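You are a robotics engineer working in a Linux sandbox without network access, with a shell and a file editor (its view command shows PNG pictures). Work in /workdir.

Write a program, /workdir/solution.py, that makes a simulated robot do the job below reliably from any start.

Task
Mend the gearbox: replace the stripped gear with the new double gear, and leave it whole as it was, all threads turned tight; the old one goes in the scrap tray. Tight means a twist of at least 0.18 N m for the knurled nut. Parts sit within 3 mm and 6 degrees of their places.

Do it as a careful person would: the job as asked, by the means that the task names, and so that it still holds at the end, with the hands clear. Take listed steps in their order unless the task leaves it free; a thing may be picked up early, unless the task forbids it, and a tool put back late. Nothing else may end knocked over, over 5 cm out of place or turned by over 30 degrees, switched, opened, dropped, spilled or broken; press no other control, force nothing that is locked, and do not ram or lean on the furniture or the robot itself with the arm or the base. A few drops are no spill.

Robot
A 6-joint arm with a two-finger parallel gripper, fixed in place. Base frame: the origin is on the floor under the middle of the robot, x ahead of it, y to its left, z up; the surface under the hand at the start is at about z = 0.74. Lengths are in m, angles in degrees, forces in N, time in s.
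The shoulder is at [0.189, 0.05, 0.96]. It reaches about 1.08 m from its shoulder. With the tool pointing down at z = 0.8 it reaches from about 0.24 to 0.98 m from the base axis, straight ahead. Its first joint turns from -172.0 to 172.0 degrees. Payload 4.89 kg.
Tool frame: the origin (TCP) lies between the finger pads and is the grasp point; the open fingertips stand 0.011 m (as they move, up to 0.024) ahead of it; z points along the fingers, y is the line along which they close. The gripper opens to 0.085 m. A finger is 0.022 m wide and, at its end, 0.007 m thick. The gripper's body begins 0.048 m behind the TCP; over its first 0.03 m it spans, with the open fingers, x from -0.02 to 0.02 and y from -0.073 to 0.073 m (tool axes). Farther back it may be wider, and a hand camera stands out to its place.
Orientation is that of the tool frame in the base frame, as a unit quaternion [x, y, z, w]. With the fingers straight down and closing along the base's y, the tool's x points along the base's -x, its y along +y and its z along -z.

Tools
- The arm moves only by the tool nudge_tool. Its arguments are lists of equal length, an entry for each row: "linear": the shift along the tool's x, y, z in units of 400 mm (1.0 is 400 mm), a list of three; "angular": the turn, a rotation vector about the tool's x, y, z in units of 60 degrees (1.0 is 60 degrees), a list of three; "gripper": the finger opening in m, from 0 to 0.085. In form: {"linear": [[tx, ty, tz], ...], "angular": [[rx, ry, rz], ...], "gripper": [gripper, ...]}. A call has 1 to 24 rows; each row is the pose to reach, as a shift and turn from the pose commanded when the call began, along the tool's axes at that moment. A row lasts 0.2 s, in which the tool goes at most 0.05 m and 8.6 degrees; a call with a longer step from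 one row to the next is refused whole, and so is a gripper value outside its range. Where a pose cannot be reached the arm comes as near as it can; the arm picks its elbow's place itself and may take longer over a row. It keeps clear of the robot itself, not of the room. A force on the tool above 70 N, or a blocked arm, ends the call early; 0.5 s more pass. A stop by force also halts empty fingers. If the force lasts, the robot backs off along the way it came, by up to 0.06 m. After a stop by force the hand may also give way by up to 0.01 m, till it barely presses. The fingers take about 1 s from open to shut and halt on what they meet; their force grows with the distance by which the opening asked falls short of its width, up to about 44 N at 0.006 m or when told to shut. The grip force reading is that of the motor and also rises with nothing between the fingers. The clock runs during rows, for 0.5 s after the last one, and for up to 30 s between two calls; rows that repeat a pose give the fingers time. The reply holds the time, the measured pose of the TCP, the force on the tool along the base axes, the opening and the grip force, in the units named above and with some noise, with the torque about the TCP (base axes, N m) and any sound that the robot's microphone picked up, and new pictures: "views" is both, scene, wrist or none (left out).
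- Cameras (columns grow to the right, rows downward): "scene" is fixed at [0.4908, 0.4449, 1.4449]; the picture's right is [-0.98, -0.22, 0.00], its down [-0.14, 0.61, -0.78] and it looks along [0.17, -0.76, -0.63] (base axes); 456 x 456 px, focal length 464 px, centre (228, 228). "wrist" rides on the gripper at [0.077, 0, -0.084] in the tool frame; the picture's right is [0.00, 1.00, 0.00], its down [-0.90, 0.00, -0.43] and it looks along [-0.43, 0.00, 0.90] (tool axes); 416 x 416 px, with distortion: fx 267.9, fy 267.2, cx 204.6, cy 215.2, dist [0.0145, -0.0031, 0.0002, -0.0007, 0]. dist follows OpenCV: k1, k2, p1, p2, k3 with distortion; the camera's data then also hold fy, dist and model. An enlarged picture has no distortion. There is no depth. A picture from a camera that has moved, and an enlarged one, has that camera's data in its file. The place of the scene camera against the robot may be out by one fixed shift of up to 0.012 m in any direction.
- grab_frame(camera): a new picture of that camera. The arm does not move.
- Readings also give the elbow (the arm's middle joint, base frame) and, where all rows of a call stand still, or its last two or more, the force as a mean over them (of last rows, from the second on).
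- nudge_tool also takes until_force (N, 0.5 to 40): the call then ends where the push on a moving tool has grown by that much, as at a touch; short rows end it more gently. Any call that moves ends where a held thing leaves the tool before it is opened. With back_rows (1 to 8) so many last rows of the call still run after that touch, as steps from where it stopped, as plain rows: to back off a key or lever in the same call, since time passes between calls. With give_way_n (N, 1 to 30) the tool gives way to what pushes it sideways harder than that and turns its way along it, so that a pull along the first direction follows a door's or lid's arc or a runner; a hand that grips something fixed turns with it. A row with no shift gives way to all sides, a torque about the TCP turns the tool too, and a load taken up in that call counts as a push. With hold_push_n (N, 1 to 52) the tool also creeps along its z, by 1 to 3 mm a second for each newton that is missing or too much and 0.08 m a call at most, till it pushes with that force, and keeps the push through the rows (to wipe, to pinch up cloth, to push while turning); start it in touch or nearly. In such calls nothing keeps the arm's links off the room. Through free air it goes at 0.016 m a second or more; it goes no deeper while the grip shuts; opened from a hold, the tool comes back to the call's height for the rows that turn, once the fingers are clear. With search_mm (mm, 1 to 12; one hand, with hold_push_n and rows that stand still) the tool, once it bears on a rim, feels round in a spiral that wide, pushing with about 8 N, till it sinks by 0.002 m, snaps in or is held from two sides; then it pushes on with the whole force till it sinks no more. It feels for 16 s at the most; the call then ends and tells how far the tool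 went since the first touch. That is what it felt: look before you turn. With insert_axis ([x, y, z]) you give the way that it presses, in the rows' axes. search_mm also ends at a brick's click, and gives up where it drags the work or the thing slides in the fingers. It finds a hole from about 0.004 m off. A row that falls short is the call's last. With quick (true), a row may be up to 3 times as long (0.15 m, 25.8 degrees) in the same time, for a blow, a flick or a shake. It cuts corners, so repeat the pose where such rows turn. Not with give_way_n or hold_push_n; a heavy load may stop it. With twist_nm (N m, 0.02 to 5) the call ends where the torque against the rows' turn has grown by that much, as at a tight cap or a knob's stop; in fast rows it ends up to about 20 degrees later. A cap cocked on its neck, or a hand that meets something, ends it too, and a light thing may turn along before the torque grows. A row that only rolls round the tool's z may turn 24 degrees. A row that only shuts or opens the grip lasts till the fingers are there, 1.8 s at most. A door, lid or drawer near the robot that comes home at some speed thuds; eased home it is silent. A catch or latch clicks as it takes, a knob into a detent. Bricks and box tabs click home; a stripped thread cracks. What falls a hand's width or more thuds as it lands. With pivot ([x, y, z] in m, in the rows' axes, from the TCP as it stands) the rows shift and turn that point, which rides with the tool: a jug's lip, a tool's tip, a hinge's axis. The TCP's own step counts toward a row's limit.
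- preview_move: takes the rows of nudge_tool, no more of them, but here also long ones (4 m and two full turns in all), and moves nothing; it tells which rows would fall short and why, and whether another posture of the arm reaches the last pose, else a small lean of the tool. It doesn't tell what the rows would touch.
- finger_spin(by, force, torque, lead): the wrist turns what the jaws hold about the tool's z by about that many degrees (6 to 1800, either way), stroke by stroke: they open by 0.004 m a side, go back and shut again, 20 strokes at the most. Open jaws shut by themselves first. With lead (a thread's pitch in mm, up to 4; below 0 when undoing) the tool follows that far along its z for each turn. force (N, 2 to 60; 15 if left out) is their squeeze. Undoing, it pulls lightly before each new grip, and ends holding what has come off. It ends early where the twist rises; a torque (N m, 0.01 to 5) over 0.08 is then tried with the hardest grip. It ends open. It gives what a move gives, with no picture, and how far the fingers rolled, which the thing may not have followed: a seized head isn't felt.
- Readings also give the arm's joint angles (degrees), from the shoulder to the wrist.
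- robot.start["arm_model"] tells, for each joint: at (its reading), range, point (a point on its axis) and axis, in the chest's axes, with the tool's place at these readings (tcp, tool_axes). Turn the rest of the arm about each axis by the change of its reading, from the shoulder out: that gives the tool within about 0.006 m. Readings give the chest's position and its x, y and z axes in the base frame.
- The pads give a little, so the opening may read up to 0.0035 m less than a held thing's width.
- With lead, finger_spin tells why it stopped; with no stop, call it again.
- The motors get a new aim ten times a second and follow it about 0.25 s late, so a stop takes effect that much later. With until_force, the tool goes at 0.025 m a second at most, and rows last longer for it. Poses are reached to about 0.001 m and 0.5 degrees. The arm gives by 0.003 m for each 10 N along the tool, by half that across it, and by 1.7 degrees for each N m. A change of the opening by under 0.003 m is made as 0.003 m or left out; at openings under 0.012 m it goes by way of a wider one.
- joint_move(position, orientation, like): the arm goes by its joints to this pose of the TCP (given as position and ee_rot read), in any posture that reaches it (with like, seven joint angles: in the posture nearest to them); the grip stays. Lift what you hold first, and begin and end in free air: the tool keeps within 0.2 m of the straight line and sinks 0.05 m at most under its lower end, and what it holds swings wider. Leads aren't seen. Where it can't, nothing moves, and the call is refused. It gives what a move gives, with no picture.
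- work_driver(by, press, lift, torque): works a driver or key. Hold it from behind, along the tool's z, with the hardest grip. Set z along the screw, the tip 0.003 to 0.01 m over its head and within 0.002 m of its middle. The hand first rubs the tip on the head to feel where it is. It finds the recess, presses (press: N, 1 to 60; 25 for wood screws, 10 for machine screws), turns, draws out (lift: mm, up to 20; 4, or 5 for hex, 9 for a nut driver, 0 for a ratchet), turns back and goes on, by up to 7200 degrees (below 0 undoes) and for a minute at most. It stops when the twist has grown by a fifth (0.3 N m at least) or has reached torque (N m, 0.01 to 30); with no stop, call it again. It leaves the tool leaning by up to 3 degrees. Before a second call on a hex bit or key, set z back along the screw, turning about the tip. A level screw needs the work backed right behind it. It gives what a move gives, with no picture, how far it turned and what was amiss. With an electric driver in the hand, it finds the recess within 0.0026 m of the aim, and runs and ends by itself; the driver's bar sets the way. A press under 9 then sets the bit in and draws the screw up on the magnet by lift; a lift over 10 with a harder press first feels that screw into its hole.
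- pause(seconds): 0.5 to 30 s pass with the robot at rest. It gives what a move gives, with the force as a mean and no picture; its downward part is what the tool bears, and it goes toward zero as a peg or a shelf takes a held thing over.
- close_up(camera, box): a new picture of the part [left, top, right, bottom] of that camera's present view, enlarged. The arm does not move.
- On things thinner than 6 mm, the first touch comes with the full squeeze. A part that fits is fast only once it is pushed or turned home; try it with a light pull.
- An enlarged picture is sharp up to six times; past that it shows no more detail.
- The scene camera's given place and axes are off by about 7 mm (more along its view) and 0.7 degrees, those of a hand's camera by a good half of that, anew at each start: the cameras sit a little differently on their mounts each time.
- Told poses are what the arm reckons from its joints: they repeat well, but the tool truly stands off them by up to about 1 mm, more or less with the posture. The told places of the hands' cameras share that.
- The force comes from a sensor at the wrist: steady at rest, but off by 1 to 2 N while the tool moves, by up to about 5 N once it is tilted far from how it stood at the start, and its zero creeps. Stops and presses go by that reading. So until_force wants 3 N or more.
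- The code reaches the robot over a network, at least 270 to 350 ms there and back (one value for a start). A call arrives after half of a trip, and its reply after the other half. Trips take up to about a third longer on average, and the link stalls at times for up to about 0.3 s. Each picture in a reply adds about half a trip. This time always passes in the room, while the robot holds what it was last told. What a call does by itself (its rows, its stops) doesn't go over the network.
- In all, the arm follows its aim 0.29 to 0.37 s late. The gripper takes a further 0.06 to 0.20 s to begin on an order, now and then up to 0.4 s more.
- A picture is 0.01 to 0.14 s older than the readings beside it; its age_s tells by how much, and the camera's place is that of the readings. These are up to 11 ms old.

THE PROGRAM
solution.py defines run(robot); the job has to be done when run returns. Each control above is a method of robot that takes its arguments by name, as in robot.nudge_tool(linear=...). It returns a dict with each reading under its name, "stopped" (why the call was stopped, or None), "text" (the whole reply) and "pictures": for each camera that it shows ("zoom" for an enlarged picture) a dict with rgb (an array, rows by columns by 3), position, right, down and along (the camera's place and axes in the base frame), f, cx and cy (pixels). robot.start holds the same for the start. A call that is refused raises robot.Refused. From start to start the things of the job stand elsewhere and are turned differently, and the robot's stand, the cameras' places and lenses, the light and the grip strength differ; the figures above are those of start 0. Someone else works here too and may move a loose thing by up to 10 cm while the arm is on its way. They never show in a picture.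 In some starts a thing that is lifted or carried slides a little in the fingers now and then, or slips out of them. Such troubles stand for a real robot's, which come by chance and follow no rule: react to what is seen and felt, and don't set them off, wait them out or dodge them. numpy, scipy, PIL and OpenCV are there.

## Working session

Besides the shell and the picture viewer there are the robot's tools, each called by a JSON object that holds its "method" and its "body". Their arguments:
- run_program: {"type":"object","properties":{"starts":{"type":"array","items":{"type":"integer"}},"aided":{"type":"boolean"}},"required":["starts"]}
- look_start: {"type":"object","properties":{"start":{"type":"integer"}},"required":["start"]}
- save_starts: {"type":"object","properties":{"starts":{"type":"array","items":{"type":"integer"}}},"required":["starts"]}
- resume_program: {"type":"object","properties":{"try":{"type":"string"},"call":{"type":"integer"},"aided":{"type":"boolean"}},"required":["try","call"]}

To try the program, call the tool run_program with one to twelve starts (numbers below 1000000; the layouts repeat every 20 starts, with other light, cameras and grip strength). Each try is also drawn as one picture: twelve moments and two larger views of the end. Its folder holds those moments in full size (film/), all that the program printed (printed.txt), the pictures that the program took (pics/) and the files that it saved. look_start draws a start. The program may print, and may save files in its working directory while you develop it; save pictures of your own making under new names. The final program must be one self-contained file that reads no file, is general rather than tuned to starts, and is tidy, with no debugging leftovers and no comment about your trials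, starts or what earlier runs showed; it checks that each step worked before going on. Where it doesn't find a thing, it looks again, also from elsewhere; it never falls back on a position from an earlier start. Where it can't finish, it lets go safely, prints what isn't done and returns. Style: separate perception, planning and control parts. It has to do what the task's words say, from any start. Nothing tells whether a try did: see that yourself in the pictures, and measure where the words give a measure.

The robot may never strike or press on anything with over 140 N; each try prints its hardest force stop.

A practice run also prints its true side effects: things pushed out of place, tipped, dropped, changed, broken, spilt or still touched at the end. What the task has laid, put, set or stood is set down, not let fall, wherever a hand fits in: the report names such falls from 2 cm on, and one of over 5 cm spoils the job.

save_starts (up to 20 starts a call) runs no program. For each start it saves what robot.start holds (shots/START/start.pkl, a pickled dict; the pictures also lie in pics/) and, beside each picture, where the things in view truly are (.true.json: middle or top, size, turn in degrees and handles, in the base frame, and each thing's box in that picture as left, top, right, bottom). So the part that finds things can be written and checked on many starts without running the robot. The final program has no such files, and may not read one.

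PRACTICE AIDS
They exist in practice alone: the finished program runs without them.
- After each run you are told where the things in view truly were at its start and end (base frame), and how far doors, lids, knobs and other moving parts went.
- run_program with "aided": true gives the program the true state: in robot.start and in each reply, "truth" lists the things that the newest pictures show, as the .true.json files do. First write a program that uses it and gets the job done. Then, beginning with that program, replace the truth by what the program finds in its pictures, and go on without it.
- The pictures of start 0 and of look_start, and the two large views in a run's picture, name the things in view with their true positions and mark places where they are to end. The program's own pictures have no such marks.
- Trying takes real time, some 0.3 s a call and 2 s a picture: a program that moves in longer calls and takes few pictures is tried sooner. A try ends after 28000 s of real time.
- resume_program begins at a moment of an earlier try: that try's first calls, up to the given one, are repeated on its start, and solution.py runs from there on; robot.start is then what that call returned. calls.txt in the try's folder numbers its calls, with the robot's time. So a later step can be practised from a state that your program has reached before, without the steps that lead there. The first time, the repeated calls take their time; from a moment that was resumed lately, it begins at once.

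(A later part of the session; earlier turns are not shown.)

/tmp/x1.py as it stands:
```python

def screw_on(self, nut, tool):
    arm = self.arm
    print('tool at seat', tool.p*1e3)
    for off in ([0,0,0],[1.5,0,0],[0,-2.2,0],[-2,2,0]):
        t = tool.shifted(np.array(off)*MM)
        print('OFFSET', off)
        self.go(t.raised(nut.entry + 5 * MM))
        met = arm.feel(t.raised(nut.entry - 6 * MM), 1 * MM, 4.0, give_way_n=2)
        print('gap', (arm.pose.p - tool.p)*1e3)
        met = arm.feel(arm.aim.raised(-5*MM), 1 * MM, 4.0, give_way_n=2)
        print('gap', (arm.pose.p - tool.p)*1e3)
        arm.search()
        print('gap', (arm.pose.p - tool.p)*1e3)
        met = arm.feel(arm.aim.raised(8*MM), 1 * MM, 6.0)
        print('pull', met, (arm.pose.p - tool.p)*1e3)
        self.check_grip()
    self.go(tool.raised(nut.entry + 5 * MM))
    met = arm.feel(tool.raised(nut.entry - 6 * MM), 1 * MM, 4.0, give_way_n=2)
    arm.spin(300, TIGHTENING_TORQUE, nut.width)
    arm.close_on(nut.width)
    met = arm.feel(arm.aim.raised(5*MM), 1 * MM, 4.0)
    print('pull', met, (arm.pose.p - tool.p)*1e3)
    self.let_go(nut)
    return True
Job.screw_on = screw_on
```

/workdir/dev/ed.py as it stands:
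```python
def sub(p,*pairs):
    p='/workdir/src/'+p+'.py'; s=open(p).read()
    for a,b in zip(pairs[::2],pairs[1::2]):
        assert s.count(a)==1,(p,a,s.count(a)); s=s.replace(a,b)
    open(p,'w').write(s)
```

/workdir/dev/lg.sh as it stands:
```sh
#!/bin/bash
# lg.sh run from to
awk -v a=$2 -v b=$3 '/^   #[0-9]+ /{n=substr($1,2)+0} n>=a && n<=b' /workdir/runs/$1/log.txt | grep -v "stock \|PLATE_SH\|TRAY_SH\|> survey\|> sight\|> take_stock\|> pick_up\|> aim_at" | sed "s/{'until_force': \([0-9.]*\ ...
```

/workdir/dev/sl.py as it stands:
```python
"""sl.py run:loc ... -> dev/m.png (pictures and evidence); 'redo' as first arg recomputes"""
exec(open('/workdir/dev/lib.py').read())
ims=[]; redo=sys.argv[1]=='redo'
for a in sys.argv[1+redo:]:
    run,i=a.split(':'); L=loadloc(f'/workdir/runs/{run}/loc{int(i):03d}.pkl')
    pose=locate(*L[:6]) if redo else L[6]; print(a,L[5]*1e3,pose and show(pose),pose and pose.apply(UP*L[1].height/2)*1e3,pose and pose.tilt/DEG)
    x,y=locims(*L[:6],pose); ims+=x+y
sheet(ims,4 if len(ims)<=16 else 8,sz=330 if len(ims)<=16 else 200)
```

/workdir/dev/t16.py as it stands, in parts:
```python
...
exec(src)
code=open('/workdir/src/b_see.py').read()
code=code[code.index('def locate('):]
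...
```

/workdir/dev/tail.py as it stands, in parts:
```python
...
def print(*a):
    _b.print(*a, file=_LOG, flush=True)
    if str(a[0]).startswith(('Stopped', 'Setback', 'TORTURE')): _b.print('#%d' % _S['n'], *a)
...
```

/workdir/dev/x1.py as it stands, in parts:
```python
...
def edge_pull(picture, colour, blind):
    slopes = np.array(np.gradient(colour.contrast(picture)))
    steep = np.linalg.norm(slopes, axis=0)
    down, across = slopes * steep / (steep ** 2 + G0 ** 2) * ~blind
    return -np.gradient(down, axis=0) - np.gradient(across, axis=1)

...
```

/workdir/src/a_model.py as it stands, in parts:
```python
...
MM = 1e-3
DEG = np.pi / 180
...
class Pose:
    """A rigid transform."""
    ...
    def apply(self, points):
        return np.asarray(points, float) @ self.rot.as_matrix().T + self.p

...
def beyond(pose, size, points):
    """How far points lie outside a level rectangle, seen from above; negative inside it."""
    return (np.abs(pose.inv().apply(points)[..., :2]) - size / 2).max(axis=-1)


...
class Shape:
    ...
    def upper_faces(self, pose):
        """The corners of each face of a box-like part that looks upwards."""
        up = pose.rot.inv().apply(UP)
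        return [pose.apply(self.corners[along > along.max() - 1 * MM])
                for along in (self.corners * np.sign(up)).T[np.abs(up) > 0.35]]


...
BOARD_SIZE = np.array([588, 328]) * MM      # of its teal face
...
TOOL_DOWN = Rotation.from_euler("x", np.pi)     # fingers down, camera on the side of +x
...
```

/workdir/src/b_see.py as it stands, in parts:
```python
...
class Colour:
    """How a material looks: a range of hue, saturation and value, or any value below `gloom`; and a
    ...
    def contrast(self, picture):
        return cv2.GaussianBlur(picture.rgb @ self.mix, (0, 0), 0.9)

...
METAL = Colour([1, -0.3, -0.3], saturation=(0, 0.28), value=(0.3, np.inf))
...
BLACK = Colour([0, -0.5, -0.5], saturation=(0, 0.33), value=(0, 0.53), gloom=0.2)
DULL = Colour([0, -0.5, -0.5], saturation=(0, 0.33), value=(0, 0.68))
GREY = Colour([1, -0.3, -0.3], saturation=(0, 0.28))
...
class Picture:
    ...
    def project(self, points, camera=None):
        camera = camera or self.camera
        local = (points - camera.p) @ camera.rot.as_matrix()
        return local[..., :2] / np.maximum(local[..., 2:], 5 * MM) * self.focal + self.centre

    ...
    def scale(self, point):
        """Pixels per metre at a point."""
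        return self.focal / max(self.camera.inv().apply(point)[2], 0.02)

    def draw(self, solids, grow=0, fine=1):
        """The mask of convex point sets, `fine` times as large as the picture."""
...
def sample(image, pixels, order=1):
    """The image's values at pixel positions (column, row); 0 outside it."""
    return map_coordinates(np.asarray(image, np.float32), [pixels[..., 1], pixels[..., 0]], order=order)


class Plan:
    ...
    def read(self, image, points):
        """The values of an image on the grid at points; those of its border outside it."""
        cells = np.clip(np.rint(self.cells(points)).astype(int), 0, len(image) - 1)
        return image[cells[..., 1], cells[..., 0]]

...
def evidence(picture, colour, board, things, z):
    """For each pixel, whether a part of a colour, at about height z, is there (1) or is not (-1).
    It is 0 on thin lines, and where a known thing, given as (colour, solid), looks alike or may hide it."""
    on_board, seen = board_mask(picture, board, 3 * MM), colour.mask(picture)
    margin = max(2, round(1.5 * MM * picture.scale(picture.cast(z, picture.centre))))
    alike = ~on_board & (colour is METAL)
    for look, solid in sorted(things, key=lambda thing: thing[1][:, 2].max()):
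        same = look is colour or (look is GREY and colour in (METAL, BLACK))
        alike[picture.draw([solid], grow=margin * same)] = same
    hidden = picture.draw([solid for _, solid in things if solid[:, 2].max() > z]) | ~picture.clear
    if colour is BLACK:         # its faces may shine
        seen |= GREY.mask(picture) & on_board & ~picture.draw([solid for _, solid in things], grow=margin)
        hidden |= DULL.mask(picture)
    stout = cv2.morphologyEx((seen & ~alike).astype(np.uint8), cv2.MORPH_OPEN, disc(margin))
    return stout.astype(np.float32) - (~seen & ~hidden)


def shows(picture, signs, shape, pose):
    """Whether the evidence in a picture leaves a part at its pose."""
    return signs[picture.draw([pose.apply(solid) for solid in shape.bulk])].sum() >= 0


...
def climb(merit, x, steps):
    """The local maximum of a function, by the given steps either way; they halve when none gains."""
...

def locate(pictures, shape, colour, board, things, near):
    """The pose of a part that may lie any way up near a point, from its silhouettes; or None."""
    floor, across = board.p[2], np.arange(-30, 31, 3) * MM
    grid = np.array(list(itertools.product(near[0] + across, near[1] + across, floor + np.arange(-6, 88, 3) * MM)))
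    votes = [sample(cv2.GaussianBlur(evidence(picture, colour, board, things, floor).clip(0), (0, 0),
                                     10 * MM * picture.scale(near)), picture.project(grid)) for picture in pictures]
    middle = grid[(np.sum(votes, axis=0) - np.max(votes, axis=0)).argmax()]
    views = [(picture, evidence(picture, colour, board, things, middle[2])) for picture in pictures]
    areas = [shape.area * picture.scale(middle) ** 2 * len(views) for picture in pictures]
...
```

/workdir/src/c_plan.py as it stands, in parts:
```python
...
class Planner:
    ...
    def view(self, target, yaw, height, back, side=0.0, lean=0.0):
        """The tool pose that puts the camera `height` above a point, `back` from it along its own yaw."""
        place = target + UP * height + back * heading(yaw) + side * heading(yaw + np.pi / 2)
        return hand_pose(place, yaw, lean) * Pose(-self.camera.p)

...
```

```bash
cd /workdir && sed -i "s#^ims=\[\]; redo#import os; DIAG={}\nif os.environ.get('X'): exec(open(os.environ['X']).read())\nims=[]; redo#" dev/sl.py && X=dev/x1.py python3 dev/sl.py redo 026_start21:2 016_start2:8 026_start31:1; grep -n "loc[0-9]* #" runs/026_start21/log.txt | cut -c1-150;  grep -n "TRUE knurled" runs/026_start21/log.txt | tail -22 | cut -c1-100
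```

```text
026_start21:2 [ 451.   -639.    759.23] None None None
016_start2:8 [ 513.11 -461.56  760.13] [ 511.29 -457.71  753.33] yaw 92.25 tilt [  1.25 -31.81] [ 511.44 -461.59  759.15] 33.749999999999986
026_start31:1 [ 614.59 -603.92  785.23] [ 619.71 -598.51  762.79] yaw 90.00 tilt [-17.71  54.49] [ 617.54 -591.85  762.79] 89.99999999999999
175:    loc1 #99 BRIDGE_SHAPE near [ 550.   -602.    754.23] -> [ 548.36 -601.44  750.04] yaw 90.00 tilt 0.7 to 180 mid [ 548.31 -601.44  754.04] (6.6
559:    loc2 #285 NUT_SHAPE near [ 451.   -639.    759.23] -> [ 441.23 -624.89  812.64] yaw 132.00 tilt 48.0 to 132 mid [ 437.75 -621.03  817.33] (2.4
584:    loc3 #301 NUT_SHAPE near [ 450.   -639.    759.23] -> None mid None (2.3 s)
592:    loc4 #310 NUT_SHAPE near [ 441.3  -625.45  800.23] -> [ 434.36 -623.01  823.17] yaw 9.00 tilt 0.0 to 0 mid [ 434.36 -623.01  830.17] (2.6 s)
638:    loc5 #336 NUT_SHAPE near [ 449.   -638.    759.23] -> None mid None (2.2 s)
646:    loc6 #345 NUT_SHAPE near [ 441.5  -624.7   800.23] -> [ 434.18 -623.07  823.35] yaw 115.50 tilt 0.0 to 116 mid [ 434.18 -623.07  830.35] (2.8 
708:    loc7 #379 NUT_SHAPE near [ 450.   -639.    759.23] -> None mid None (2.5 s)
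716:    loc8 #388 NUT_SHAPE near [ 441.33 -625.78  800.23] -> [ 434.17 -623.11  823.35] yaw 124.50 tilt 0.0 to -56 mid [ 434.17 -623.11  830.35] (2.3 
658:      TRUE knurled nut (0.433, -0.623, 0.831) -99.0 0 rel [ 1.  0. 21.]
660:      TRUE knurled nut (0.433, -0.623, 0.836) 111.0 1 rel [-0.  0. 21.]
663:      TRUE knurled nut (0.433, -0.623, 0.838) 111.0 1 rel [-0.  0. 20.]
668:      TRUE knurled nut (0.433, -0.623, 0.846) 111.0 1 rel [-0.  0. 21.]
670:      TRUE knurled nut (0.433, -0.624, 0.846) 25.0 1 rel [ 0. -1. 21.]
672:      TRUE knurled nut (0.434, -0.624, 0.846) -61.0 1 rel [-0. -0. 21.]
674:      TRUE knurled nut (0.434, -0.624, 0.841) -61.0 1 rel [-1. -0. 21.]
680:      TRUE knurled nut (0.433, -0.623, 0.841) -61.0 1 rel [-0. -0. 21.]
682:      TRUE knurled nut (0.433, -0.623, 0.838) -61.0 1 rel [-0. -0. 21.]
684:      TRUE knurled nut (0.433, -0.623, 0.831) -61.0 0 rel [-0. -1. 16.]
728:      TRUE knurled nut (0.434, -0.623, 0.836) 95.0 0 rel [ 0. -0. 20.]
731:      TRUE knurled nut (0.434, -0.623, 0.839) 95.0 0 rel [ 0. -0. 20.]
736:      TRUE knurled nut (0.434, -0.623, 0.847) 95.0 0 rel [ 0. -0. 20.]
738:      TRUE knurled nut (0.434, -0.623, 0.847) 7.0 0 rel [-0.  0. 19.]
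740:      TRUE knurled nut (0.434, -0.623, 0.847) -81.0 0 rel [ 0. -1. 19.]
742:      TRUE knurled nut (0.434, -0.623, 0.842) -81.0 0 rel [ 0. -0. 20.]
748:      TRUE knurled nut (0.433, -0.623, 0.843) -81.0 0 rel [-0. -1. 19.]
750:      TRUE knurled nut (0.433, -0.623, 0.839) -81.0 0 rel [-0. -0. 20.]
752:      TRUE knurled nut (0.433, -0.623, 0.831) -81.0 0 rel [ 0. -1. 20.]
759:      TRUE knurled nut (0.433, -0.623, 0.829) -179.0 0 rel [-1.  0. 20.]
762:      TRUE knurled nut (0.433, -0.623, 0.827) -179.0 0 rel [-1.  0. 21.]
765:      TRUE knurled nut (0.433, -0.623, 0.825) -105.0 0 rel [-1. -0. 21.]
```

View /workdir/dev/m.png

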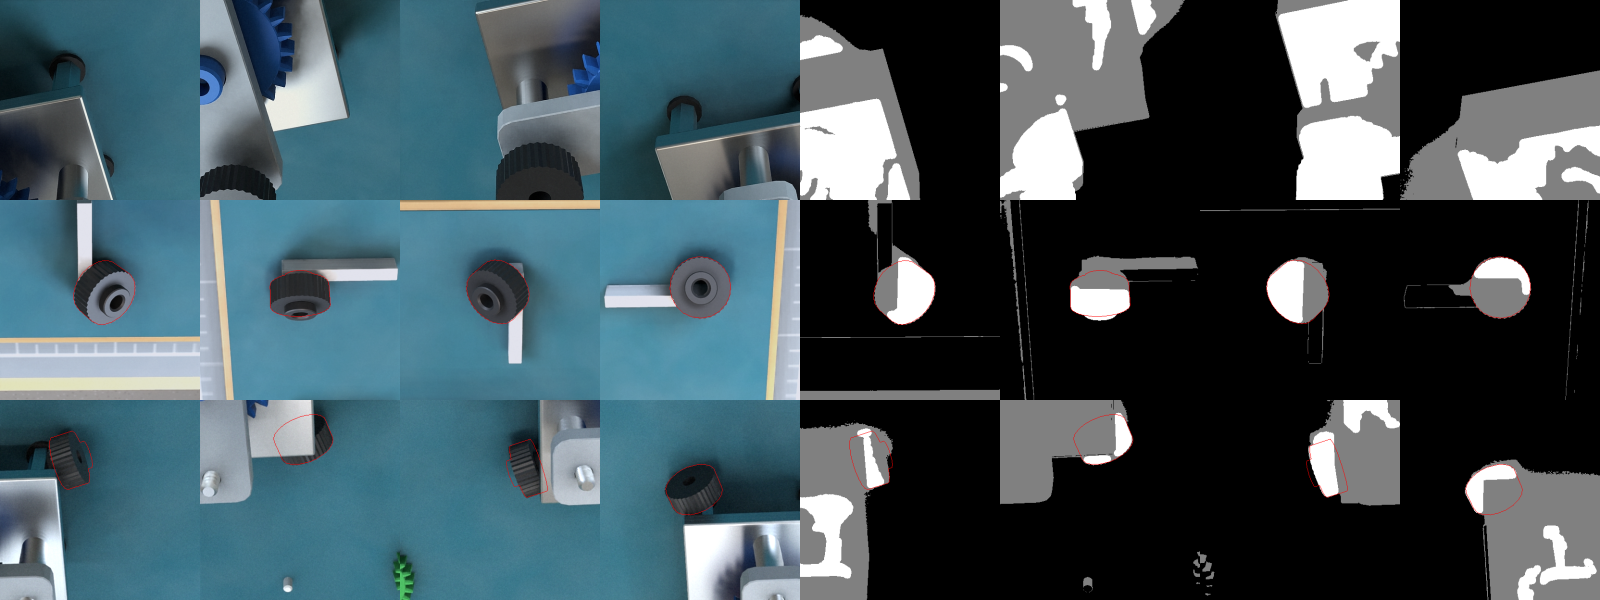

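```bash
cd /workdir && rm -rf old/src_v4 && cp -r src old/src_v4 && python3 - <<'E'
exec(open('/workdir/dev/ed.py').read())
s=open('src/b_see.py').read()
i=s.index('def locate(')
s=s[:i]+'''class Silhouette:
    """What one picture tells about a part near a point: `signs` sums to the share of its footprint that
    a region has in its colour, and `edges` to the share of its girth that the region's border has on edges."""

    def __init__(self, picture, shape, colour, board, things, point):
        self.picture, self.shape, self.colour, self.scale = picture, shape, colour, picture.scale(point)
        self.signs = evidence(picture, colour, board, things, point[2]) / (shape.area * self.scale ** 2)
        self.edges = edge_pull(picture, colour, things, point[2]) / (2 * np.pi * shape.radius * self.scale)

    def mask(self, pose, margin=0.0):
        return self.picture.draw([pose.apply(solid) for solid in self.shape.bulk], round(margin * self.scale))

    def signs_in(self, mask, pose):
        signs = self.signs[mask]
        if self.colour is METAL:        # its sides may mirror the board
            signs[(signs < 0) & ~self.picture.draw(self.shape.upper_faces(pose))[mask]] *= 0.2
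        return signs

    def merit(self, pose):
        mask = self.mask(pose)
        return self.signs_in(mask, pose).sum() + (0.5 * self.edges[mask].sum() if self.colour is BLACK else 0)


def confirm(views, pose):
    """Whether silhouettes show a part at a pose: its colour inside and not around it, from two sides at least."""
    inside = [view.signs_in(view.mask(pose), pose) for view in views]
    filled, around = sum(map(np.sum, inside)), sum(view.signs[view.mask(pose, 5 * MM)].sum() for view in views)
    if views[0].colour is BLACK and np.mean([view.edges[view.mask(pose)].sum() for view in views]) < 0.24:
        return False        # a shadow has the colour, but not the sharp outline
    return sum(signs.sum() > 0.25 for signs in inside) > 1 and around < 1.15 * filled \\
        and filled > 0.6 * np.abs(np.concatenate(inside)).sum()


def locate(pictures, shape, colour, board, things, near):
    """The pose of a part that may lie any way up near a point, from its silhouettes; or None."""
    floor, across = board.p[2], np.arange(-30, 31, 3) * MM
    grid = np.array(list(itertools.product(near[0] + across, near[1] + across, floor + np.arange(-6, 88, 3) * MM)))
    votes = [sample(cv2.GaussianBlur(evidence(picture, colour, board, things, floor).clip(0), (0, 0),
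                                     10 * MM * picture.scale(near)), picture.project(grid)) for picture in pictures]
    middle = grid[(np.sum(votes, axis=0) - np.max(votes, axis=0)).argmax()]
    views = [Silhouette(picture, shape, colour, board, things, middle) for picture in pictures]

    def posed(x):
        return Pose(x[:3], Rotation.from_euler("ZYX", x[3:])) * Pose([0, 0, -shape.waist])

    def merit(x):
        pose = posed(x)
        gap = (pose.apply(shape.corners)[:, 2].min() - floor) / MM
        sunk = max(-gap - 0.7, 0) * (beyond(board, BOARD_SIZE, pose.p) < 0)
        unlikely = 0.05 * sunk + 0.012 * np.clip(gap - 0.7, 0, 3) + 0.01 * pose.tilt / np.pi
        if colour is BLACK and pose.tilt > 155 * DEG:       # an upright nut, its collar hidden, looks much like that
            unlikely += 0.055
        return np.mean([view.merit(pose) for view in views]) - unlikely

    def peak(place, pitch, roll):
        start = max((np.append(place, np.array([yaw, pitch, roll]) * DEG) for yaw in range(0, 180, 6)), key=merit)
        steps = block_diag(3 * MM * Rotation.from_euler("z", -start[3]).as_matrix(), 12 * DEG * np.eye(3))
        return climb(merit, start, steps if shape.oblong else steps[:5])

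    slopes = ((-20, 0, 20), (-45, 0, 45)) if shape.oblong else (range(-150, 181, 30), [0])
    free = max((peak(middle, *slope) for slope in itertools.product(*slopes)), key=merit)
    flat = [peak([*free[:2], floor + rise], pitch, 0)
            for rise, pitch in ((shape.waist, 0), (shape.height - shape.waist, 180))]
    pose = posed(max([free, *flat], key=merit))
    if not confirm(views, pose):
        return None
    if shape.oblong and pose.tilt > np.pi / 2:
        pose = pose * Pose([0, 0, shape.height], TOOL_DOWN)
    return pose
'''
open('src/b_see.py','w').write(s)
sub('b_see','''def shows(picture, signs''','''def edge_pull(picture, colour, things, z):
    """An image whose sum over a region is the length of the region's border that lies on sharp edges of
    a colour. What is behind other things that rise above z is left out."""
    slopes = np.array(np.gradient(colour.contrast(picture)))
    steep = np.linalg.norm(slopes, axis=0)
    hidden = picture.draw([solid for look, solid in things if look is not colour and solid[:, 2].max() > z], grow=2)
    down, across = slopes * steep / (steep ** 2 + 6 ** 2) * (picture.clear & ~hidden)
    return -np.gradient(down, axis=0) - np.gradient(across, axis=1)


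def shows(picture, signs''',
'DULL = Colour([0, -0.5, -0.5], saturation=(0, 0.33), value=(0, 0.68))','DULL = Colour([0, -0.5, -0.5], saturation=(0, 0.33), value=(0, 0.68), gloom=0.3)',
'    if colour is BLACK:         # its faces may shine\n','    if colour is BLACK:         # its faces may shine, or mirror the board\n')
E
python3 dev/tn.py '0*' > /tmp/n4.txt; grep "BAD\| of " /tmp/n4.txt; python3 dev/tl.py '0*' > /tmp/tl_new4.txt; grep -v knurled /tmp/tl_new4.txt | cut -c1-130
```

```text
BAD 026_start21:2 true z831 tilt 0 | None |  2.7s
BAD 026_start21:3 true z831 tilt 0 | None |  2.6s
BAD 026_start21:5 true z831 tilt 0 | None |  2.3s
BAD 026_start21:7 true z831 tilt 0 | None |  2.6s
107 of 111
Still running in the background as job /tmp/bash_jobs.1000/8be1a7ea3e15 (pid 9349).
```

```bash
cd /workdir && bash dev/lg.sh 026_start26 240 400 150 | grep -v "nudge\|^ #[0-9]* t[0-9]* ->" | head -90
```

```text
 #241 t966 u8.0 -> [ 764.2 -537.6 834.6] yaw89.4 s0 F[ 0.3 -0.6 0.7] o44.5 
 fit46 #242 BRIDGE_SHAPE METAL q0.93 [ 764.09 -538.35 749.93] yaw -90.56 tilt 0.0 to 0 | d [0.21 1.32 0. ]
 grasp [ 764.09 -538.35 774.56] yaw 89.44 tilt 180.0 to -1 slant 0 w 28 [ 0. -0. -24.63] yaw -180.00 tilt 0.0 to 0
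 #244 t974 u5.0 -> [ 764.2 -538.2 774.7] yaw89.4 s0 F[ 0.1 -0.4 0.8] o44.5 
 TRUE bearing bridge (0.764, -0.538, 0.754) -91.0 0 rel [ 0. -0. 21.]
 > lift
 #246 t979 u7.0g3 -> [ 764.5 -538.6 799.9] yaw89.4 s0 F[ 0. -0.6 -0.5] o28.0 
 TRUE bearing bridge (0.765, -0.538, 0.779) -91.0 0 rel [ 1. 0. 21.]
 > check_grip
 fit47 #247 BRIDGE_SHAPE METAL q0.97 [ 764.59 -538.45 775.03] yaw -90.64 tilt 0.2 to 89 | d [0.02 0.3 0. ]
 held True [ 0.15 -0.02 -24.87] yaw -179.99 tilt 0.3 to -38
 TRUE bearing bridge (0.764, -0.538, 0.846) -91.0 0 rel [ 0. -0. 20.]
 TRUE bearing bridge (0.682, -0.541, 0.762) -91.0 144 
 TRUE knurled nut (0.711, -0.583, 0.763) -89.0 90 
TORTURE drop bearing bridge from 92 mm rel [-3. 37.]
Setback: the part has left the fingers.
 > find knurled nut
 > find bearing bridge
 > is_home bearing bridge
 fit50 #255 BRIDGE_SHAPE ANY_SHADE q0.20 [ 630.1 -550.75 809.93] yaw -94.39 tilt 0.0 to 0 | d [-4.77 -0.88 0. ]
 = False
 > inspect bearing bridge 
 loc3 #266 BRIDGE_SHAPE near [ 690. -538.51 759.93] -> [ 679.57 -540.53 757.64] yaw 89.25 tilt 33.0 to -1 mid [ 681.75 -540.58 760.99] (7.5 s)
 = True
 > put_on bearing bridge
 > shove bearing bridge
 #268 t1037 u8.0 -> [ 687.7 -648.7 776.6] yaw179.2 s0 F[ 0.1 -0.6 -0.2] o12.7 
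 #269 t1040 u10.0 -> [ 687.9 -617.2 776.6] yaw179.2 s0 F[ 0. -1.6 0.5] o12.5 
 TRUE bearing bridge (0.682, -0.519, 0.756) -92.0 176 
 TRUE bearing bridge (0.682, -0.519, 0.756) -92.0 173 
Setback: the bearing bridge lay where the hand could not grip it.
 > find bearing bridge
 > is_home bearing bridge
 fit53 #275 BRIDGE_SHAPE ANY_SHADE q0.21 [ 629.82 -550.8 809.93] yaw -94.00 tilt 0.0 to 0 | d [-5.04 -0.73 0. ]
 = False
 > inspect bearing bridge 
 loc4 #286 BRIDGE_SHAPE near [ 689.41 -506.4 759.93] -> [ 682.09 -519.12 751.84] yaw 87.75 tilt 8.2 to -2 mid [ 682.66 -519.15 755.8 ] (9.9 s)
 = True
 > put_on bearing bridge
 #288 t1095 u8.0 -> [ 685. -450.3 835.6] yaw-92.4 s0 F[ 0.2 -0.5 0.3] o44.5 
 fit54 #289 BRIDGE_SHAPE METAL q0.57 [ 683.15 -519.34 749.93] yaw -92.42 tilt 0.0 to 0 | d [-0.94 -4.21 0. ]
 > shove bearing bridge
Setback: the bearing bridge lay where the hand could not grip it.
 > find bearing bridge
 > is_home bearing bridge
 fit57 #295 BRIDGE_SHAPE ANY_SHADE q0.23 [ 630.82 -550.84 809.93] yaw -96.37 tilt 0.0 to 0 | d [-4.3 -0.46 0. ]
 = False
 > inspect bearing bridge 
 loc5 #306 BRIDGE_SHAPE near [ 689.13 -504.18 759.93] -> [ 682.37 -519.44 752.21] yaw 87.75 tilt 6.8 to -2 mid [ 682.84 -519.46 756.18] (11.4 s)
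 = True
 > put_on bearing bridge
 > shove bearing bridge
Setback: the bearing bridge lay where the hand could not grip it.
 > find bearing bridge
 > is_home bearing bridge
 fit60 #311 BRIDGE_SHAPE ANY_SHADE q0.20 [ 630.78 -550.91 809.93] yaw -89.63 tilt 0.0 to 0 | d [-4.42 -0.82 0. ]
 = False
 > inspect bearing bridge 
 loc6 #322 BRIDGE_SHAPE near [ 689.52 -504.85 759.93] -> [ 682.13 -519.1 751.86] yaw 87.75 tilt 9.7 to -2 mid [ 682.81 -519.12 755.8 ] (10.9 s)
 = True
 > put_on bearing bridge
 > shove bearing bridge
Setback: the bearing bridge lay where the hand could not grip it.
 > find bearing bridge
 > is_home bearing bridge
 fit64 #327 BRIDGE_SHAPE ANY_SHADE q0.21 [ 631.14 -550.73 809.93] yaw -90.74 tilt 0.0 to 0 | d [-3.83 -0.61 0. ]
 = False
 > inspect bearing bridge 
 loc7 #338 BRIDGE_SHAPE near [ 689.22 -507.29 759.93] -> [ 682.43 -519.12 751.65] yaw 87.75 tilt 7.5 to -2 mid [ 682.95 -519.14 755.62] (9.7 s)
 = True
 > put_on bearing bridge
 > shove bearing bridge
Setback: the bearing bridge lay where the hand could not grip it.
 > find knurled nut
 > find bearing bridge
 > is_home bearing bridge
 fit67 #345 BRIDGE_SHAPE ANY_SHADE q0.20 [ 631.08 -551.16 809.93] yaw -90.09 tilt 0.0 to 0 | d [-3.94 -1.03 0. ]
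 = False
 > inspect bearing bridge 
 loc8 #356 BRIDGE_SHAPE near [ 689.32 -504.39 759.93] -> [ 682.15 -518.84 751.85] yaw 87.75 tilt 9.0 to -2 mid [ 682.77 -518.87 755.8 ] (10.1 s)
 = True
 > put_on bearing bridge
 > shove bearing bridge
Setback: the bearing bridge lay where the hand could not grip it.
 > find bearing bridge
 > is_home bearing bridge
 fit71 #361 BRIDGE_SHAPE ANY_SHADE q0.20 [ 631.13 -550.84 809.93] yaw -90.17 tilt 0.0 to 0 | d [-3.62 -0.83 0. ]
 = False
 > inspect bearing bridge 
 loc9 #372 BRIDGE_SHAPE near [ 689.02 -506.2 759.93] -> [ 682.15 -518.93 752.17] yaw 87.75 tilt 9.7 to -2 mid [ 682.83 -518.95 756.12] (10.3 s)
```

```bash
cd /workdir && bash dev/lg.sh 026_start28 425 445 190; bash dev/lg.sh 026_start28 580 586 220
```

```text
 #425 t1604 -> [ 630. -550. 1135.1] yaw179.8 s0 F[ 1.3 0.2 -1.4] o84.8 
 > find knurled nut
 #427 t1608 -> [ 630. -550. 1136.] yaw179.7 s0 F[ 1.1 -0.2 -1.5] o84.8 
 > inspect knurled nut 
 #429 t1614 -> [ 691.2 -636.6 875.5] yaw40.5 s0 F[ 0.6 0.4 -1.4] o84.8 
 #431 t1618 -> [ 616.3 -615.5 876.2] yaw107.7 s0 F[ 0.9 -0.5 -1. ] o84.8 
 #433 t1621 -> [ 576.3 -650.5 876.4] yaw152.7 s0 F[ 1.2 0.1 -0.9] o84.8 
 #435 t1624 -> [ 585.2 -727.4 876. ] yaw-139.8 s0 F[ 0.5 0.7 -1.4] o84.8 
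 loc8 #436 NUT_SHAPE near [ 637.62 -682.12 760.73] -> [ 629.43 -685.73 763.43] yaw -149.25 tilt 88.5 to 31 mid [ 635.44 -682.15 763.61] (2.5 s)
 = True
 > put_on knurled nut
 #437 t1631 -> [ 590.4 -719.5 874.4] yaw-175.0 s5 F[ 1.2 -0.4 -0.9] o41.6 out of reach, approached as far as the arm can: row 5 (row 5: joint 3 at its end (1 is at the shoulder); short by 0.
 #438 t1632 -> [ 589.8 -717.6 873.4] yaw-179.2 s5 F[ 1.4 -0.2 -0.9] o41.6 out of reach, approached as far as the arm can: row 1 (row 1: joint 3 at its end (1 is at the shoulder); short by 0.
Setback: the arm did not get where it was sent (out of reach).
 #439 t1634 -> [ 584.3 -709.9 873.8] yaw-179.2 s5 F[ 1.9 -0.9 -1.1] o41.6 
 #440 t1637 -> [ 635.1 -556. 876. ] yaw90.2 s0 F[ 0.6 0.1 -1.5] o85.1 
 #442 t1642 -> [ 630.2 -549.5 1135.6] yaw179.9 s0 F[ 0.6 0.1 -1.4] o85.1 
 > put_on knurled nut
 #444 t1652 -> [ 616.6 -692.8 867.3] yaw30.9 s11 F[ 0.7 0.2 -0.7] o41.9 
 #445 t1654 u8.0 -> [ 616.4 -693.4 837.5] yaw30.9 s11 F[ 0.2 0.4 -0.7] o41.9 
 grasp [ 626.58 -687.42 779.02] yaw 30.75 tilt 168.5 to 31 slant 11 w 26 [ 0.14 -0. -15.94] yaw -0.00 tilt 100.0 to -0
 #580 t1999 -> [ 594.8 -708.5 871.8] yaw-179.8 s0 F[ 1.1 0. -1.1] o26.1 
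 TRUE knurled nut (0.593, -0.708, 0.85) 85.0 41 rel [ 2. 0. 22.]
 #581 t2001 -> [ 594.8 -708.8 872. ] yaw-179.9 s40 F[-0.7 -0.5 -1. ] o26.1 
 TRUE knurled nut (0.607, -0.709, 0.854) 84.0 1 rel [ 2. -0. 22.]
 #582 t2004 u8.0 -> [ 595. -709.2 816.4] yaw-179.9 s40 F[-0.2 -0.5 -0.4] o26.1 
 TRUE knurled nut (0.607, -0.709, 0.799) 84.0 1 rel [ 2. 0. 21.]
 #583 t2007 u4.0 -> [ 594.4 -708.8 789.5] yaw-179.9 s40 F[-0.3 -0.8 0.1] o0.0 stopped in row 7: the held thing left the tool; the commanded pose is now the measured one
 TRUE knurled nut (0.607, -0.709, 0.757) 81.0 0 rel [11. -0. 33.]
Setback: the part has left the fingers.
 #584 t2008 -> [ 594.2 -708.4 859.3] yaw-179.9 s40 F[-0.5 -0.2 -0.9] o0.0 stopped in row 2: the held thing left the tool; the commanded pose is now the measured one
Setback: the arm did not get where it was sent (stopped in row 2: the held thing left the tool; the commanded pose is now the measured one).
 #585 t2010 -> [ 594.4 -708.5 867.5] yaw-179.9 s40 F[-0.4 -0.4 -1.1] o0.0 
 #586 t2012 -> [ 594.3 -708.1 867.7] yaw-179.8 s0 F[ 1.7 -0.4 -1.5] o0.0 
```

```bash
cd /workdir && bash dev/lg.sh 026_start26 385 420 150 | head -50; python3 dev/sl.py 026_start26:5 026_start26:3
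```

```text
 #385 t1406 -> [ 764.7 -487.4 875. ] yaw6.8 s0 F[ 0.3 -0.6 0.2] o84.8 
 #387 t1410 -> [ 682.8 -423.5 875.6] yaw96.9 s0 F[ 1.2 -0.9 0.3] o84.8 
 #389 t1414 -> [ 618.4 -505.6 875.4] yaw-173.1 s0 F[ 0.9 -0.4 -0.3] o84.8 
 #391 t1418 -> [ 700.9 -568.9 875.2] yaw-83.1 s0 F[ 0.6 -0.5 -0.5] o84.8 
 loc10 #392 BRIDGE_SHAPE near [ 692. -496. 753.93] -> [ 684.58 -497.04 752.22] yaw 87.75 tilt 8.2 to -2 mid [ 685.15 -497.06 756.18] (12.9 s)
 = True
 > put_on bearing bridge
 > shove bearing bridge
 #393 t1439 -> [ 688.1 -605.7 866.7] yaw177.8 s0 F[ 0.5 -0.5 0. ] o12.7 
 #394 t1444 u8.0 -> [ 688.1 -605.7 776.5] yaw177.9 s0 F[ 0.4 -0.5 0.3] o12.7 
 #395 t1447 u10.0 -> [ 689.6 -574. 776.6] yaw177.9 s0 F[ 0.3 -1.9 -0.1] o12.7 
 TRUE bearing bridge (0.687, -0.476, 0.754) -92.0 180 
 TRUE stripped gear (0.662, -0.333, 0.764) 58.0 0 
 TRUE scrap tray (0.659, -0.333, 0.763) -87.0 0 
 #396 t1448 -> [ 689.1 -578.5 776.3] yaw177.9 s0 F[ 0.4 -0.4 0.1] o12.7 
 TRUE bearing bridge (0.687, -0.476, 0.754) -93.0 180 
Setback: the bearing bridge lay where the hand could not grip it.
 #397 t1450 -> [ 689.2 -578. 867. ] yaw177.9 s0 F[ 0.6 -0.8 -0.4] o12.7 
 #398 t1454 -> [ 634.8 -555.6 875.1] yaw89.7 s0 F[ 0.7 -0.8 -0.1] o85.3 
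 #400 t1458 -> [ 628.8 -548.8 1134.9] yaw179.9 s0 F[ 0.4 -0.9 0.1] o85.3 
 > find bearing bridge
 > is_home bearing bridge
 fit77 #401 BRIDGE_SHAPE ANY_SHADE q0.24 [ 630.49 -550.3 809.93] yaw -96.45 tilt 0.0 to 0 | d [-4.33 -0.15 0. ]
 = False
 #402 t1460 -> [ 628.8 -548.8 1134.8] yaw179.8 s0 F[ 0.3 -0.9 0. ] o85.3 
 > inspect bearing bridge 
 #404 t1468 -> [ 695.7 -506.3 1005.4] yaw94.3 s0 F[ 0.5 -1.1 0.3] o85.3 
 #405 t1471 -> [ 762.8 -463. 875.2] yaw7.9 s0 F[ 0. -0.8 0.1] o85.3 
 #407 t1475 -> [ 679.6 -401.5 875.7] yaw98.2 s0 F[ 0.8 -0.7 -0.1] o85.3 
 #409 t1479 -> [ 617.3 -484.1 875.3] yaw-172.1 s0 F[ 0.8 -0.3 0.7] o85.3 
 #411 t1483 -> [ 700.5 -546.3 875.1] yaw-82.2 s0 F[ 0.1 -0.5 0. ] o85.3 
 loc11 #412 BRIDGE_SHAPE near [ 690. -474. 753.93] -> [ 687.32 -474.07 750.49] yaw 87.00 tilt 1.5 to 177 mid [ 687.22 -474.06 754.49] (10.1 s)
 = True
 > put_on bearing bridge
 #413 t1497 -> [ 690.6 -413.5 866.8] yaw-92.8 s0 F[ 0.4 -1.7 0.2] o44.0 
 #414 t1500 u8.0 -> [ 690.5 -413.9 834.4] yaw-93.2 s0 F[ 0.4 -0.9 0.6] o44.0 
 fit78 #415 BRIDGE_SHAPE METAL q0.84 [ 687.63 -476.25 749.93] yaw -92.58 tilt 0.0 to 0 | d [-1.69 -2.18 0. ]
 #416 t1503 -> [ 690.2 -413.8 866.6] yaw-93.2 s0 F[ 0.6 -0.8 0. ] o44.0 
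 #417 t1507 -> [ 690.6 -415.2 866.6] yaw177.3 s0 F[ 0.7 -0.7 0.7] o44.0 
 #418 t1510 -> [ 690.2 -416.4 866.5] yaw87.2 s0 F[ 0.2 -0.6 0.7] o44.0 
 #419 t1513 u8.0 -> [ 690.3 -416.4 834.1] yaw87.2 s0 F[ 0.5 -1. 1.2] o44.0 
 grasp [ 690.33 -416.31 774.56] yaw 87.42 tilt 180.0 to -3 slant 0 w 28 [-60. -0. -24.63] yaw -180.00 tilt 0.0 to 0
 #420 t1518 u5.0 -> [ 690.3 -416.4 774.6] yaw87.2 s0 F[ 0.4 -1. 0.9] o44.0 
026_start26:5 [ 689.13 -504.18  759.93] [ 682.37 -519.44  752.21] yaw 87.75 tilt [ 6.73 -0.26] [ 682.84 -519.46  756.18] 6.750000000000002
026_start26:3 [ 690.   -538.51  759.93] [ 679.57 -540.53  757.64] yaw 89.25 tilt [31.2  -0.62] [ 681.75 -540.58  760.99] 33.00083985524076
```

View /workdir/dev/m.png

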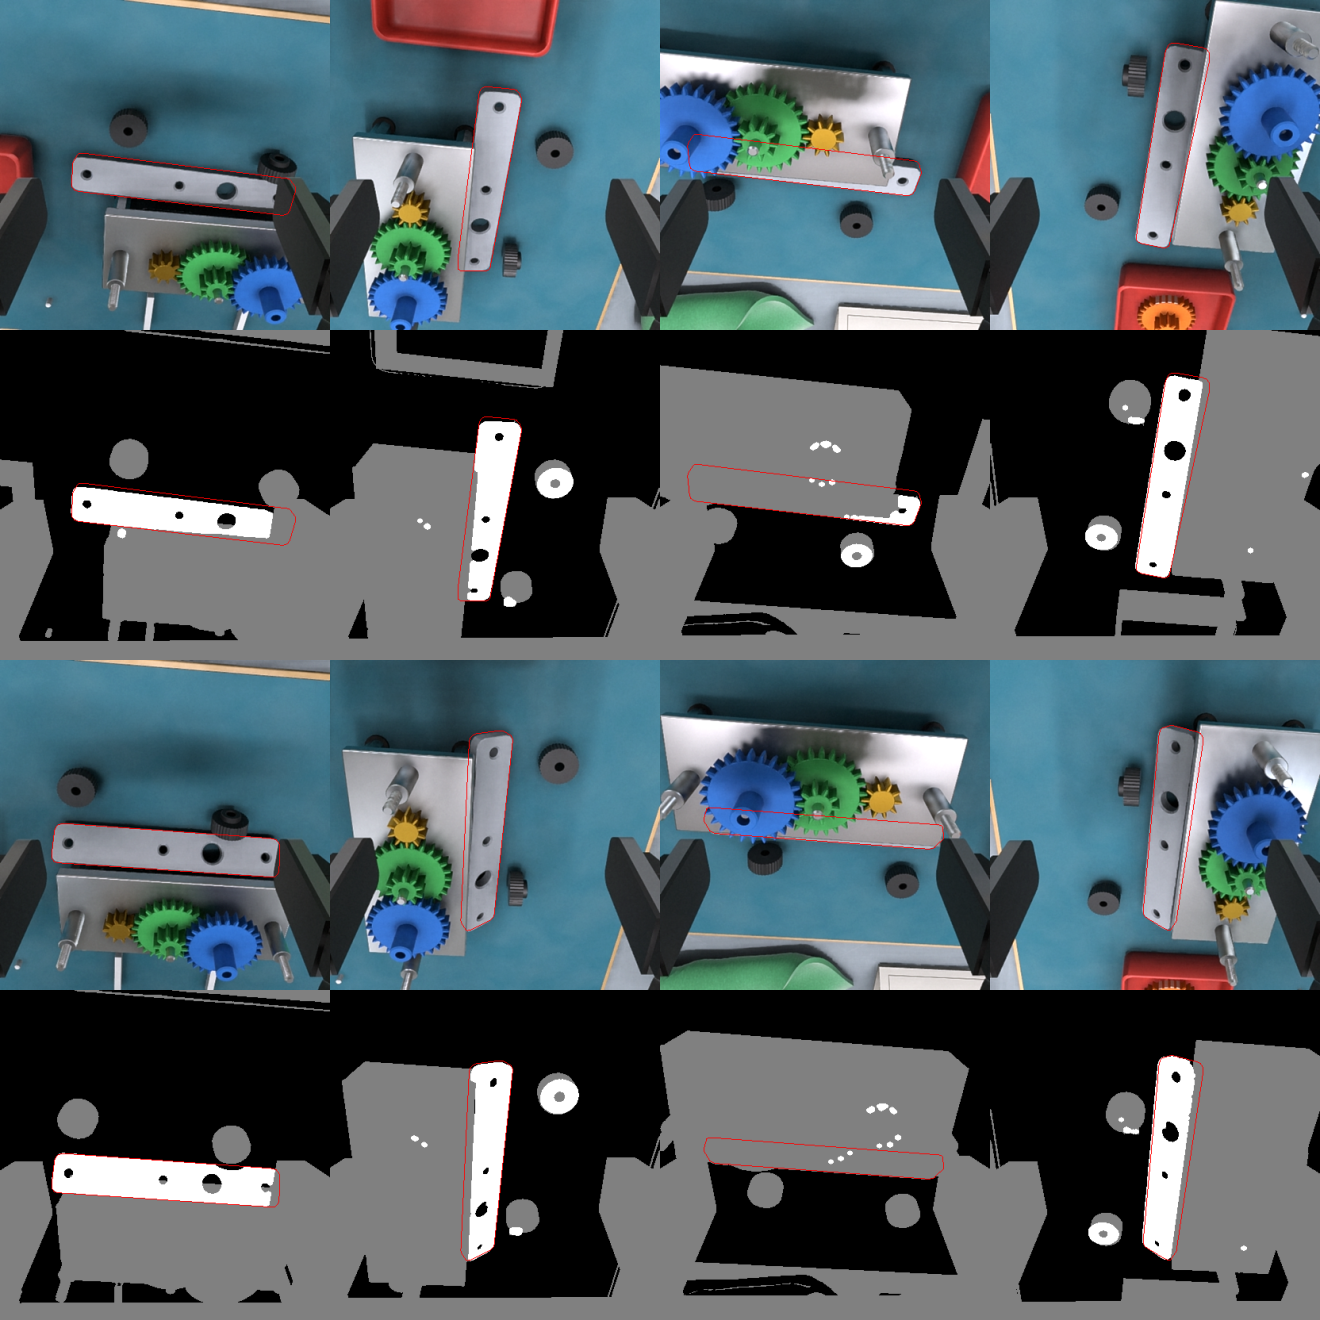

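```bash
cd /workdir && python3 - <<'E'
import re
def rd(f): return {l.split()[0]:l for l in open(f)}
a,b=rd('/tmp/tl_new3.txt'),rd('/tmp/tl_new4.txt')
n=0
for k,l in b.items():
    if 'knurled' in l: continue
    new=re.sub(r' [0-9.]+s$','',l.strip()).split(' | ')
    ref=re.sub(r' [0-9.]+s$','',a[k].strip()).split(' | ')[-1] if k in a else new[1]
    n+=1
    if ref!=new[-1]: print(new[0],'|',ref,'|',new[-1])
print(n)
E
grep "^026" /tmp/tl_new4.txt | grep -v knurled | cut -c1-120
```

```text
026_start22:4 bearing true z754 tilt 180 | [-0.7 -0.2 -0.2] tilt 0 | [-0.9 -0.1 -0. ] tilt 0
026_start23:1 output  true z763 tilt 0 | [ 0.2 -0.1 -0.2] tilt 0 | [ 0.2  0.1 -0.2] tilt 0
026_start23:2 output  true z798 tilt 0 | [ 0.7 -0.  -1.3] tilt 0 | [ 0.6  0.  -1.1] tilt 1
026_start25:3 double  true z795 tilt 0 | [-0.5  0.  -0.8] tilt 2 | [-0.2 -0.  -0.8] tilt 3
026_start25:4 output  true z788 tilt 0 | [ -1.1   0.4 -25.3] tilt 0 | [ -1.2   0.3 -25.3] tilt 0
026_start26:1 strippe true z764 tilt 0 | [ 1.3 -1.8 -0.6] tilt 9 | [ 1.5 -2.  -0.6] tilt 9
026_start26:2 output  true z798 tilt 0 | [ 0.   0.3 -0.6] tilt 1 | [ 0.2 -0.  -0.4] tilt 0
026_start26:3 bearing true z762 tilt 144 | [-0.2  0.4 -1. ] tilt 33 | [-0.1  0.4 -0.8] tilt 34
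026_start26:4 bearing true z756 tilt 173 | [ 0.7 -0.1 -0.2] tilt 8 | [ 0.7 -0.1 -0.4] tilt 8
026_start26:10 bearing true z756 tilt 174 | [ 0.1 -0.1  0.2] tilt 8 | [ 0.1 -0.3  0.2] tilt 9
026_start27:4 bearing true z754 tilt 0 | [ 0.9 -1.1 -0. ] tilt 1 | [ 0.9 -1.3  0.1] tilt 1
026_start28:6 double  true z760 tilt 0 | [0.9 0.1 0.1] tilt 0 | [0.9 0.  0.1] tilt 0
026_start28:7 bearing true z754 tilt 0 | [1.5 0.4 0.7] tilt 1 | [1.5 0.5 0.7] tilt 1
026_start29:1 strippe true z774 tilt 28 | [ 0.3  0.6 -0.6] tilt 33 | [ 0.2  0.5 -0.4] tilt 33
026_start31:6 bearing true z754 tilt 0 | [-1.   0.2 -0.1] tilt 0 | [-1.   0.2 -0.1] tilt 1
139
026_start21:1 bearing true z754 tilt 0 | [ 0.3 -0.4  0. ] tilt 1 | [ 0.3 -0.4  0. ] tilt 1 4.9s
026_start22:1 output  true z789 tilt 0 | [ -0.3  -0.8 -26.1] tilt 0 | [ -0.3  -0.8 -26.1] tilt 0 2.4s
026_start22:2 output  true z763 tilt 0 | [-0.1 -0.8 -0.1] tilt 0 | [-0.1 -0.8 -0.1] tilt 0 2.3s
026_start22:3 bearing true z761 tilt 146 | [-0.9  0.1  0.6] tilt 35 | [-0.9  0.1  0.6] tilt 35 4.6s
026_start22:4 bearing true z754 tilt 180 | [-0.7 -0.2 -0.2] tilt 0 | [-0.9 -0.1 -0. ] tilt 0 5.1s
026_start22:5 bearing true z754 tilt 180 | [-0.3 -0.5 -0.1] tilt 0 | [-0.3 -0.5 -0.1] tilt 0 5.2s
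026_start22:6 bearing true z754 tilt 180 | [-0.  -0.4 -0.1] tilt 0 | [-0.  -0.4 -0.1] tilt 0 5.2s
026_start23:1 output  true z763 tilt 0 | [ 0.2 -0.1 -0.2] tilt 0 | [ 0.2  0.1 -0.2] tilt 0 2.3s
026_start23:2 output  true z798 tilt 0 | [ 0.7 -0.  -1.3] tilt 0 | [ 0.6  0.  -1.1] tilt 1 1.8s
026_start24:2 bearing true z779 tilt 0 | [  0.7  -1.6 -25.1] tilt 0 | [  0.7  -1.6 -25.1] tilt 0 5.0s
026_start25:1 double  true z760 tilt 0 | [-1.2  1.1  2.5] tilt 6 | [-1.2  1.1  2.5] tilt 6 2.8s
026_start25:2 double  true z760 tilt 0 | [-0.6  0.8 -0.3] tilt 0 | [-0.6  0.8 -0.3] tilt 0 2.4s
026_start25:3 double  true z795 tilt 0 | [-0.5  0.  -0.8] tilt 2 | [-0.2 -0.  -0.8] tilt 3 2.2s
026_start25:4 output  true z788 tilt 0 | [ -1.1   0.4 -25.3] tilt 0 | [ -1.2   0.3 -25.3] tilt 0 2.5s
026_start26:1 strippe true z764 tilt 0 | [ 1.3 -1.8 -0.6] tilt 9 | [ 1.5 -2.  -0.6] tilt 9 2.9s
026_start26:2 output  true z798 tilt 0 | [ 0.   0.3 -0.6] tilt 1 | [ 0.2 -0.  -0.4] tilt 0 2.1s
026_start26:3 bearing true z762 tilt 144 | [-0.2  0.4 -1. ] tilt 33 | [-0.1  0.4 -0.8] tilt 34 5.3s
026_start26:4 bearing true z756 tilt 173 | [ 0.7 -0.1 -0.2] tilt 8 | [ 0.7 -0.1 -0.4] tilt 8 6.5s
026_start26:5 bearing true z756 tilt 173 | [ 0.8 -0.5  0.2] tilt 7 | [ 0.8 -0.5  0.2] tilt 7 7.1s
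026_start26:6 bearing true z756 tilt 173 | [ 0.8 -0.1 -0.2] tilt 10 | [ 0.8 -0.1 -0.2] tilt 10 6.6s
026_start26:7 bearing true z756 tilt 173 | [ 0.9 -0.1 -0.4] tilt 8 | [ 0.9 -0.1 -0.4] tilt 8 6.2s
026_start26:8 bearing true z756 tilt 173 | [ 0.8  0.1 -0.2] tilt 9 | [ 0.8  0.1 -0.2] tilt 9 6.4s
026_start26:9 bearing true z756 tilt 173 | [0.8 0.  0.1] tilt 10 | [0.8 0.  0.1] tilt 10 6.4s
026_start26:10 bearing true z756 tilt 174 | [ 0.1 -0.1  0.2] tilt 8 | [ 0.1 -0.3  0.2] tilt 9 7.7s
026_start26:11 bearing true z754 tilt 180 | [0.2 1.9 0.5] tilt 2 | [0.2 1.9 0.5] tilt 2 6.3s
026_start26:12 bearing true z754 tilt 180 | [ 0.4 -0.4  0.7] tilt 3 | [ 0.4 -0.4  0.7] tilt 3 4.5s
026_start26:13 bearing true z754 tilt 180 | [ 0.6 -0.  -0.3] tilt 1 | [ 0.6 -0.  -0.3] tilt 1 5.0s
026_start27:1 bearing true z754 tilt 0 | [ 1.1 -0.4 -0.2] tilt 0 | [ 1.1 -0.4 -0.2] tilt 0 5.5s
026_start27:2 bearing true z754 tilt 0 | [ 1.  -1.3 -0.1] tilt 1 | [ 1.  -1.3 -0.1] tilt 1 5.2s
026_start27:3 bearing true z754 tilt 0 | [ 1.2 -0.3 -0.3] tilt 0 | [ 1.2 -0.3 -0.3] tilt 0 5.3s
026_start27:4 bearing true z754 tilt 0 | [ 0.9 -1.1 -0. ] tilt 1 | [ 0.9 -1.3  0.1] tilt 1 4.9s
026_start27:5 bearing true z754 tilt 0 | [ 0.9 -1.4 -0. ] tilt 1 | [ 0.9 -1.4 -0. ] tilt 1 5.6s
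026_start28:2 double  true z768 tilt 136 | [1.9 0.3 1. ] tilt 135 | [1.9 0.3 1. ] tilt 135 2.3s
026_start28:3 double  true z760 tilt 0 | [1.6 0.3 0.1] tilt 0 | [1.6 0.3 0.1] tilt 0 2.6s
026_start28:4 double  true z778 tilt 54 | [0.5 0.4 1.4] tilt 56 | [0.5 0.4 1.4] tilt 56 2.0s
026_start28:5 double  true z760 tilt 0 | [1.1 0.4 0.1] tilt 0 | [1.1 0.4 0.1] tilt 0 2.7s
026_start28:6 double  true z760 tilt 0 | [0.9 0.1 0.1] tilt 0 | [0.9 0.  0.1] tilt 0 2.7s
026_start28:7 bearing true z754 tilt 0 | [1.5 0.4 0.7] tilt 1 | [1.5 0.5 0.7] tilt 1 5.6s
026_start29:1 strippe true z774 tilt 28 | [ 0.3  0.6 -0.6] tilt 33 | [ 0.2  0.5 -0.4] tilt 33 2.4s
026_start30:1 bearing true z754 tilt 0 | [0.4 0.8 0.2] tilt 0 | [0.4 0.8 0.2] tilt 0 5.1s
026_start30:2 bearing true z779 tilt 0 | [  0.5   1.7 -25.2] tilt 0 | [  0.5   1.7 -25.2] tilt 0 5.5s
026_start31:4 bearing true z754 tilt 0 | [-0.6  0.1 -0.3] tilt 0 | [-0.6  0.1 -0.3] tilt 0 4.6s
026_start31:5 bearing true z754 tilt 0 | [-1.2  0.6 -0. ] tilt 2 | [-1.2  0.6 -0. ] tilt 2 5.2s
026_start31:6 bearing true z754 tilt 0 | [-1.   0.2 -0.1] tilt 0 | [-1.   0.2 -0.1] tilt 1 5.1s
```

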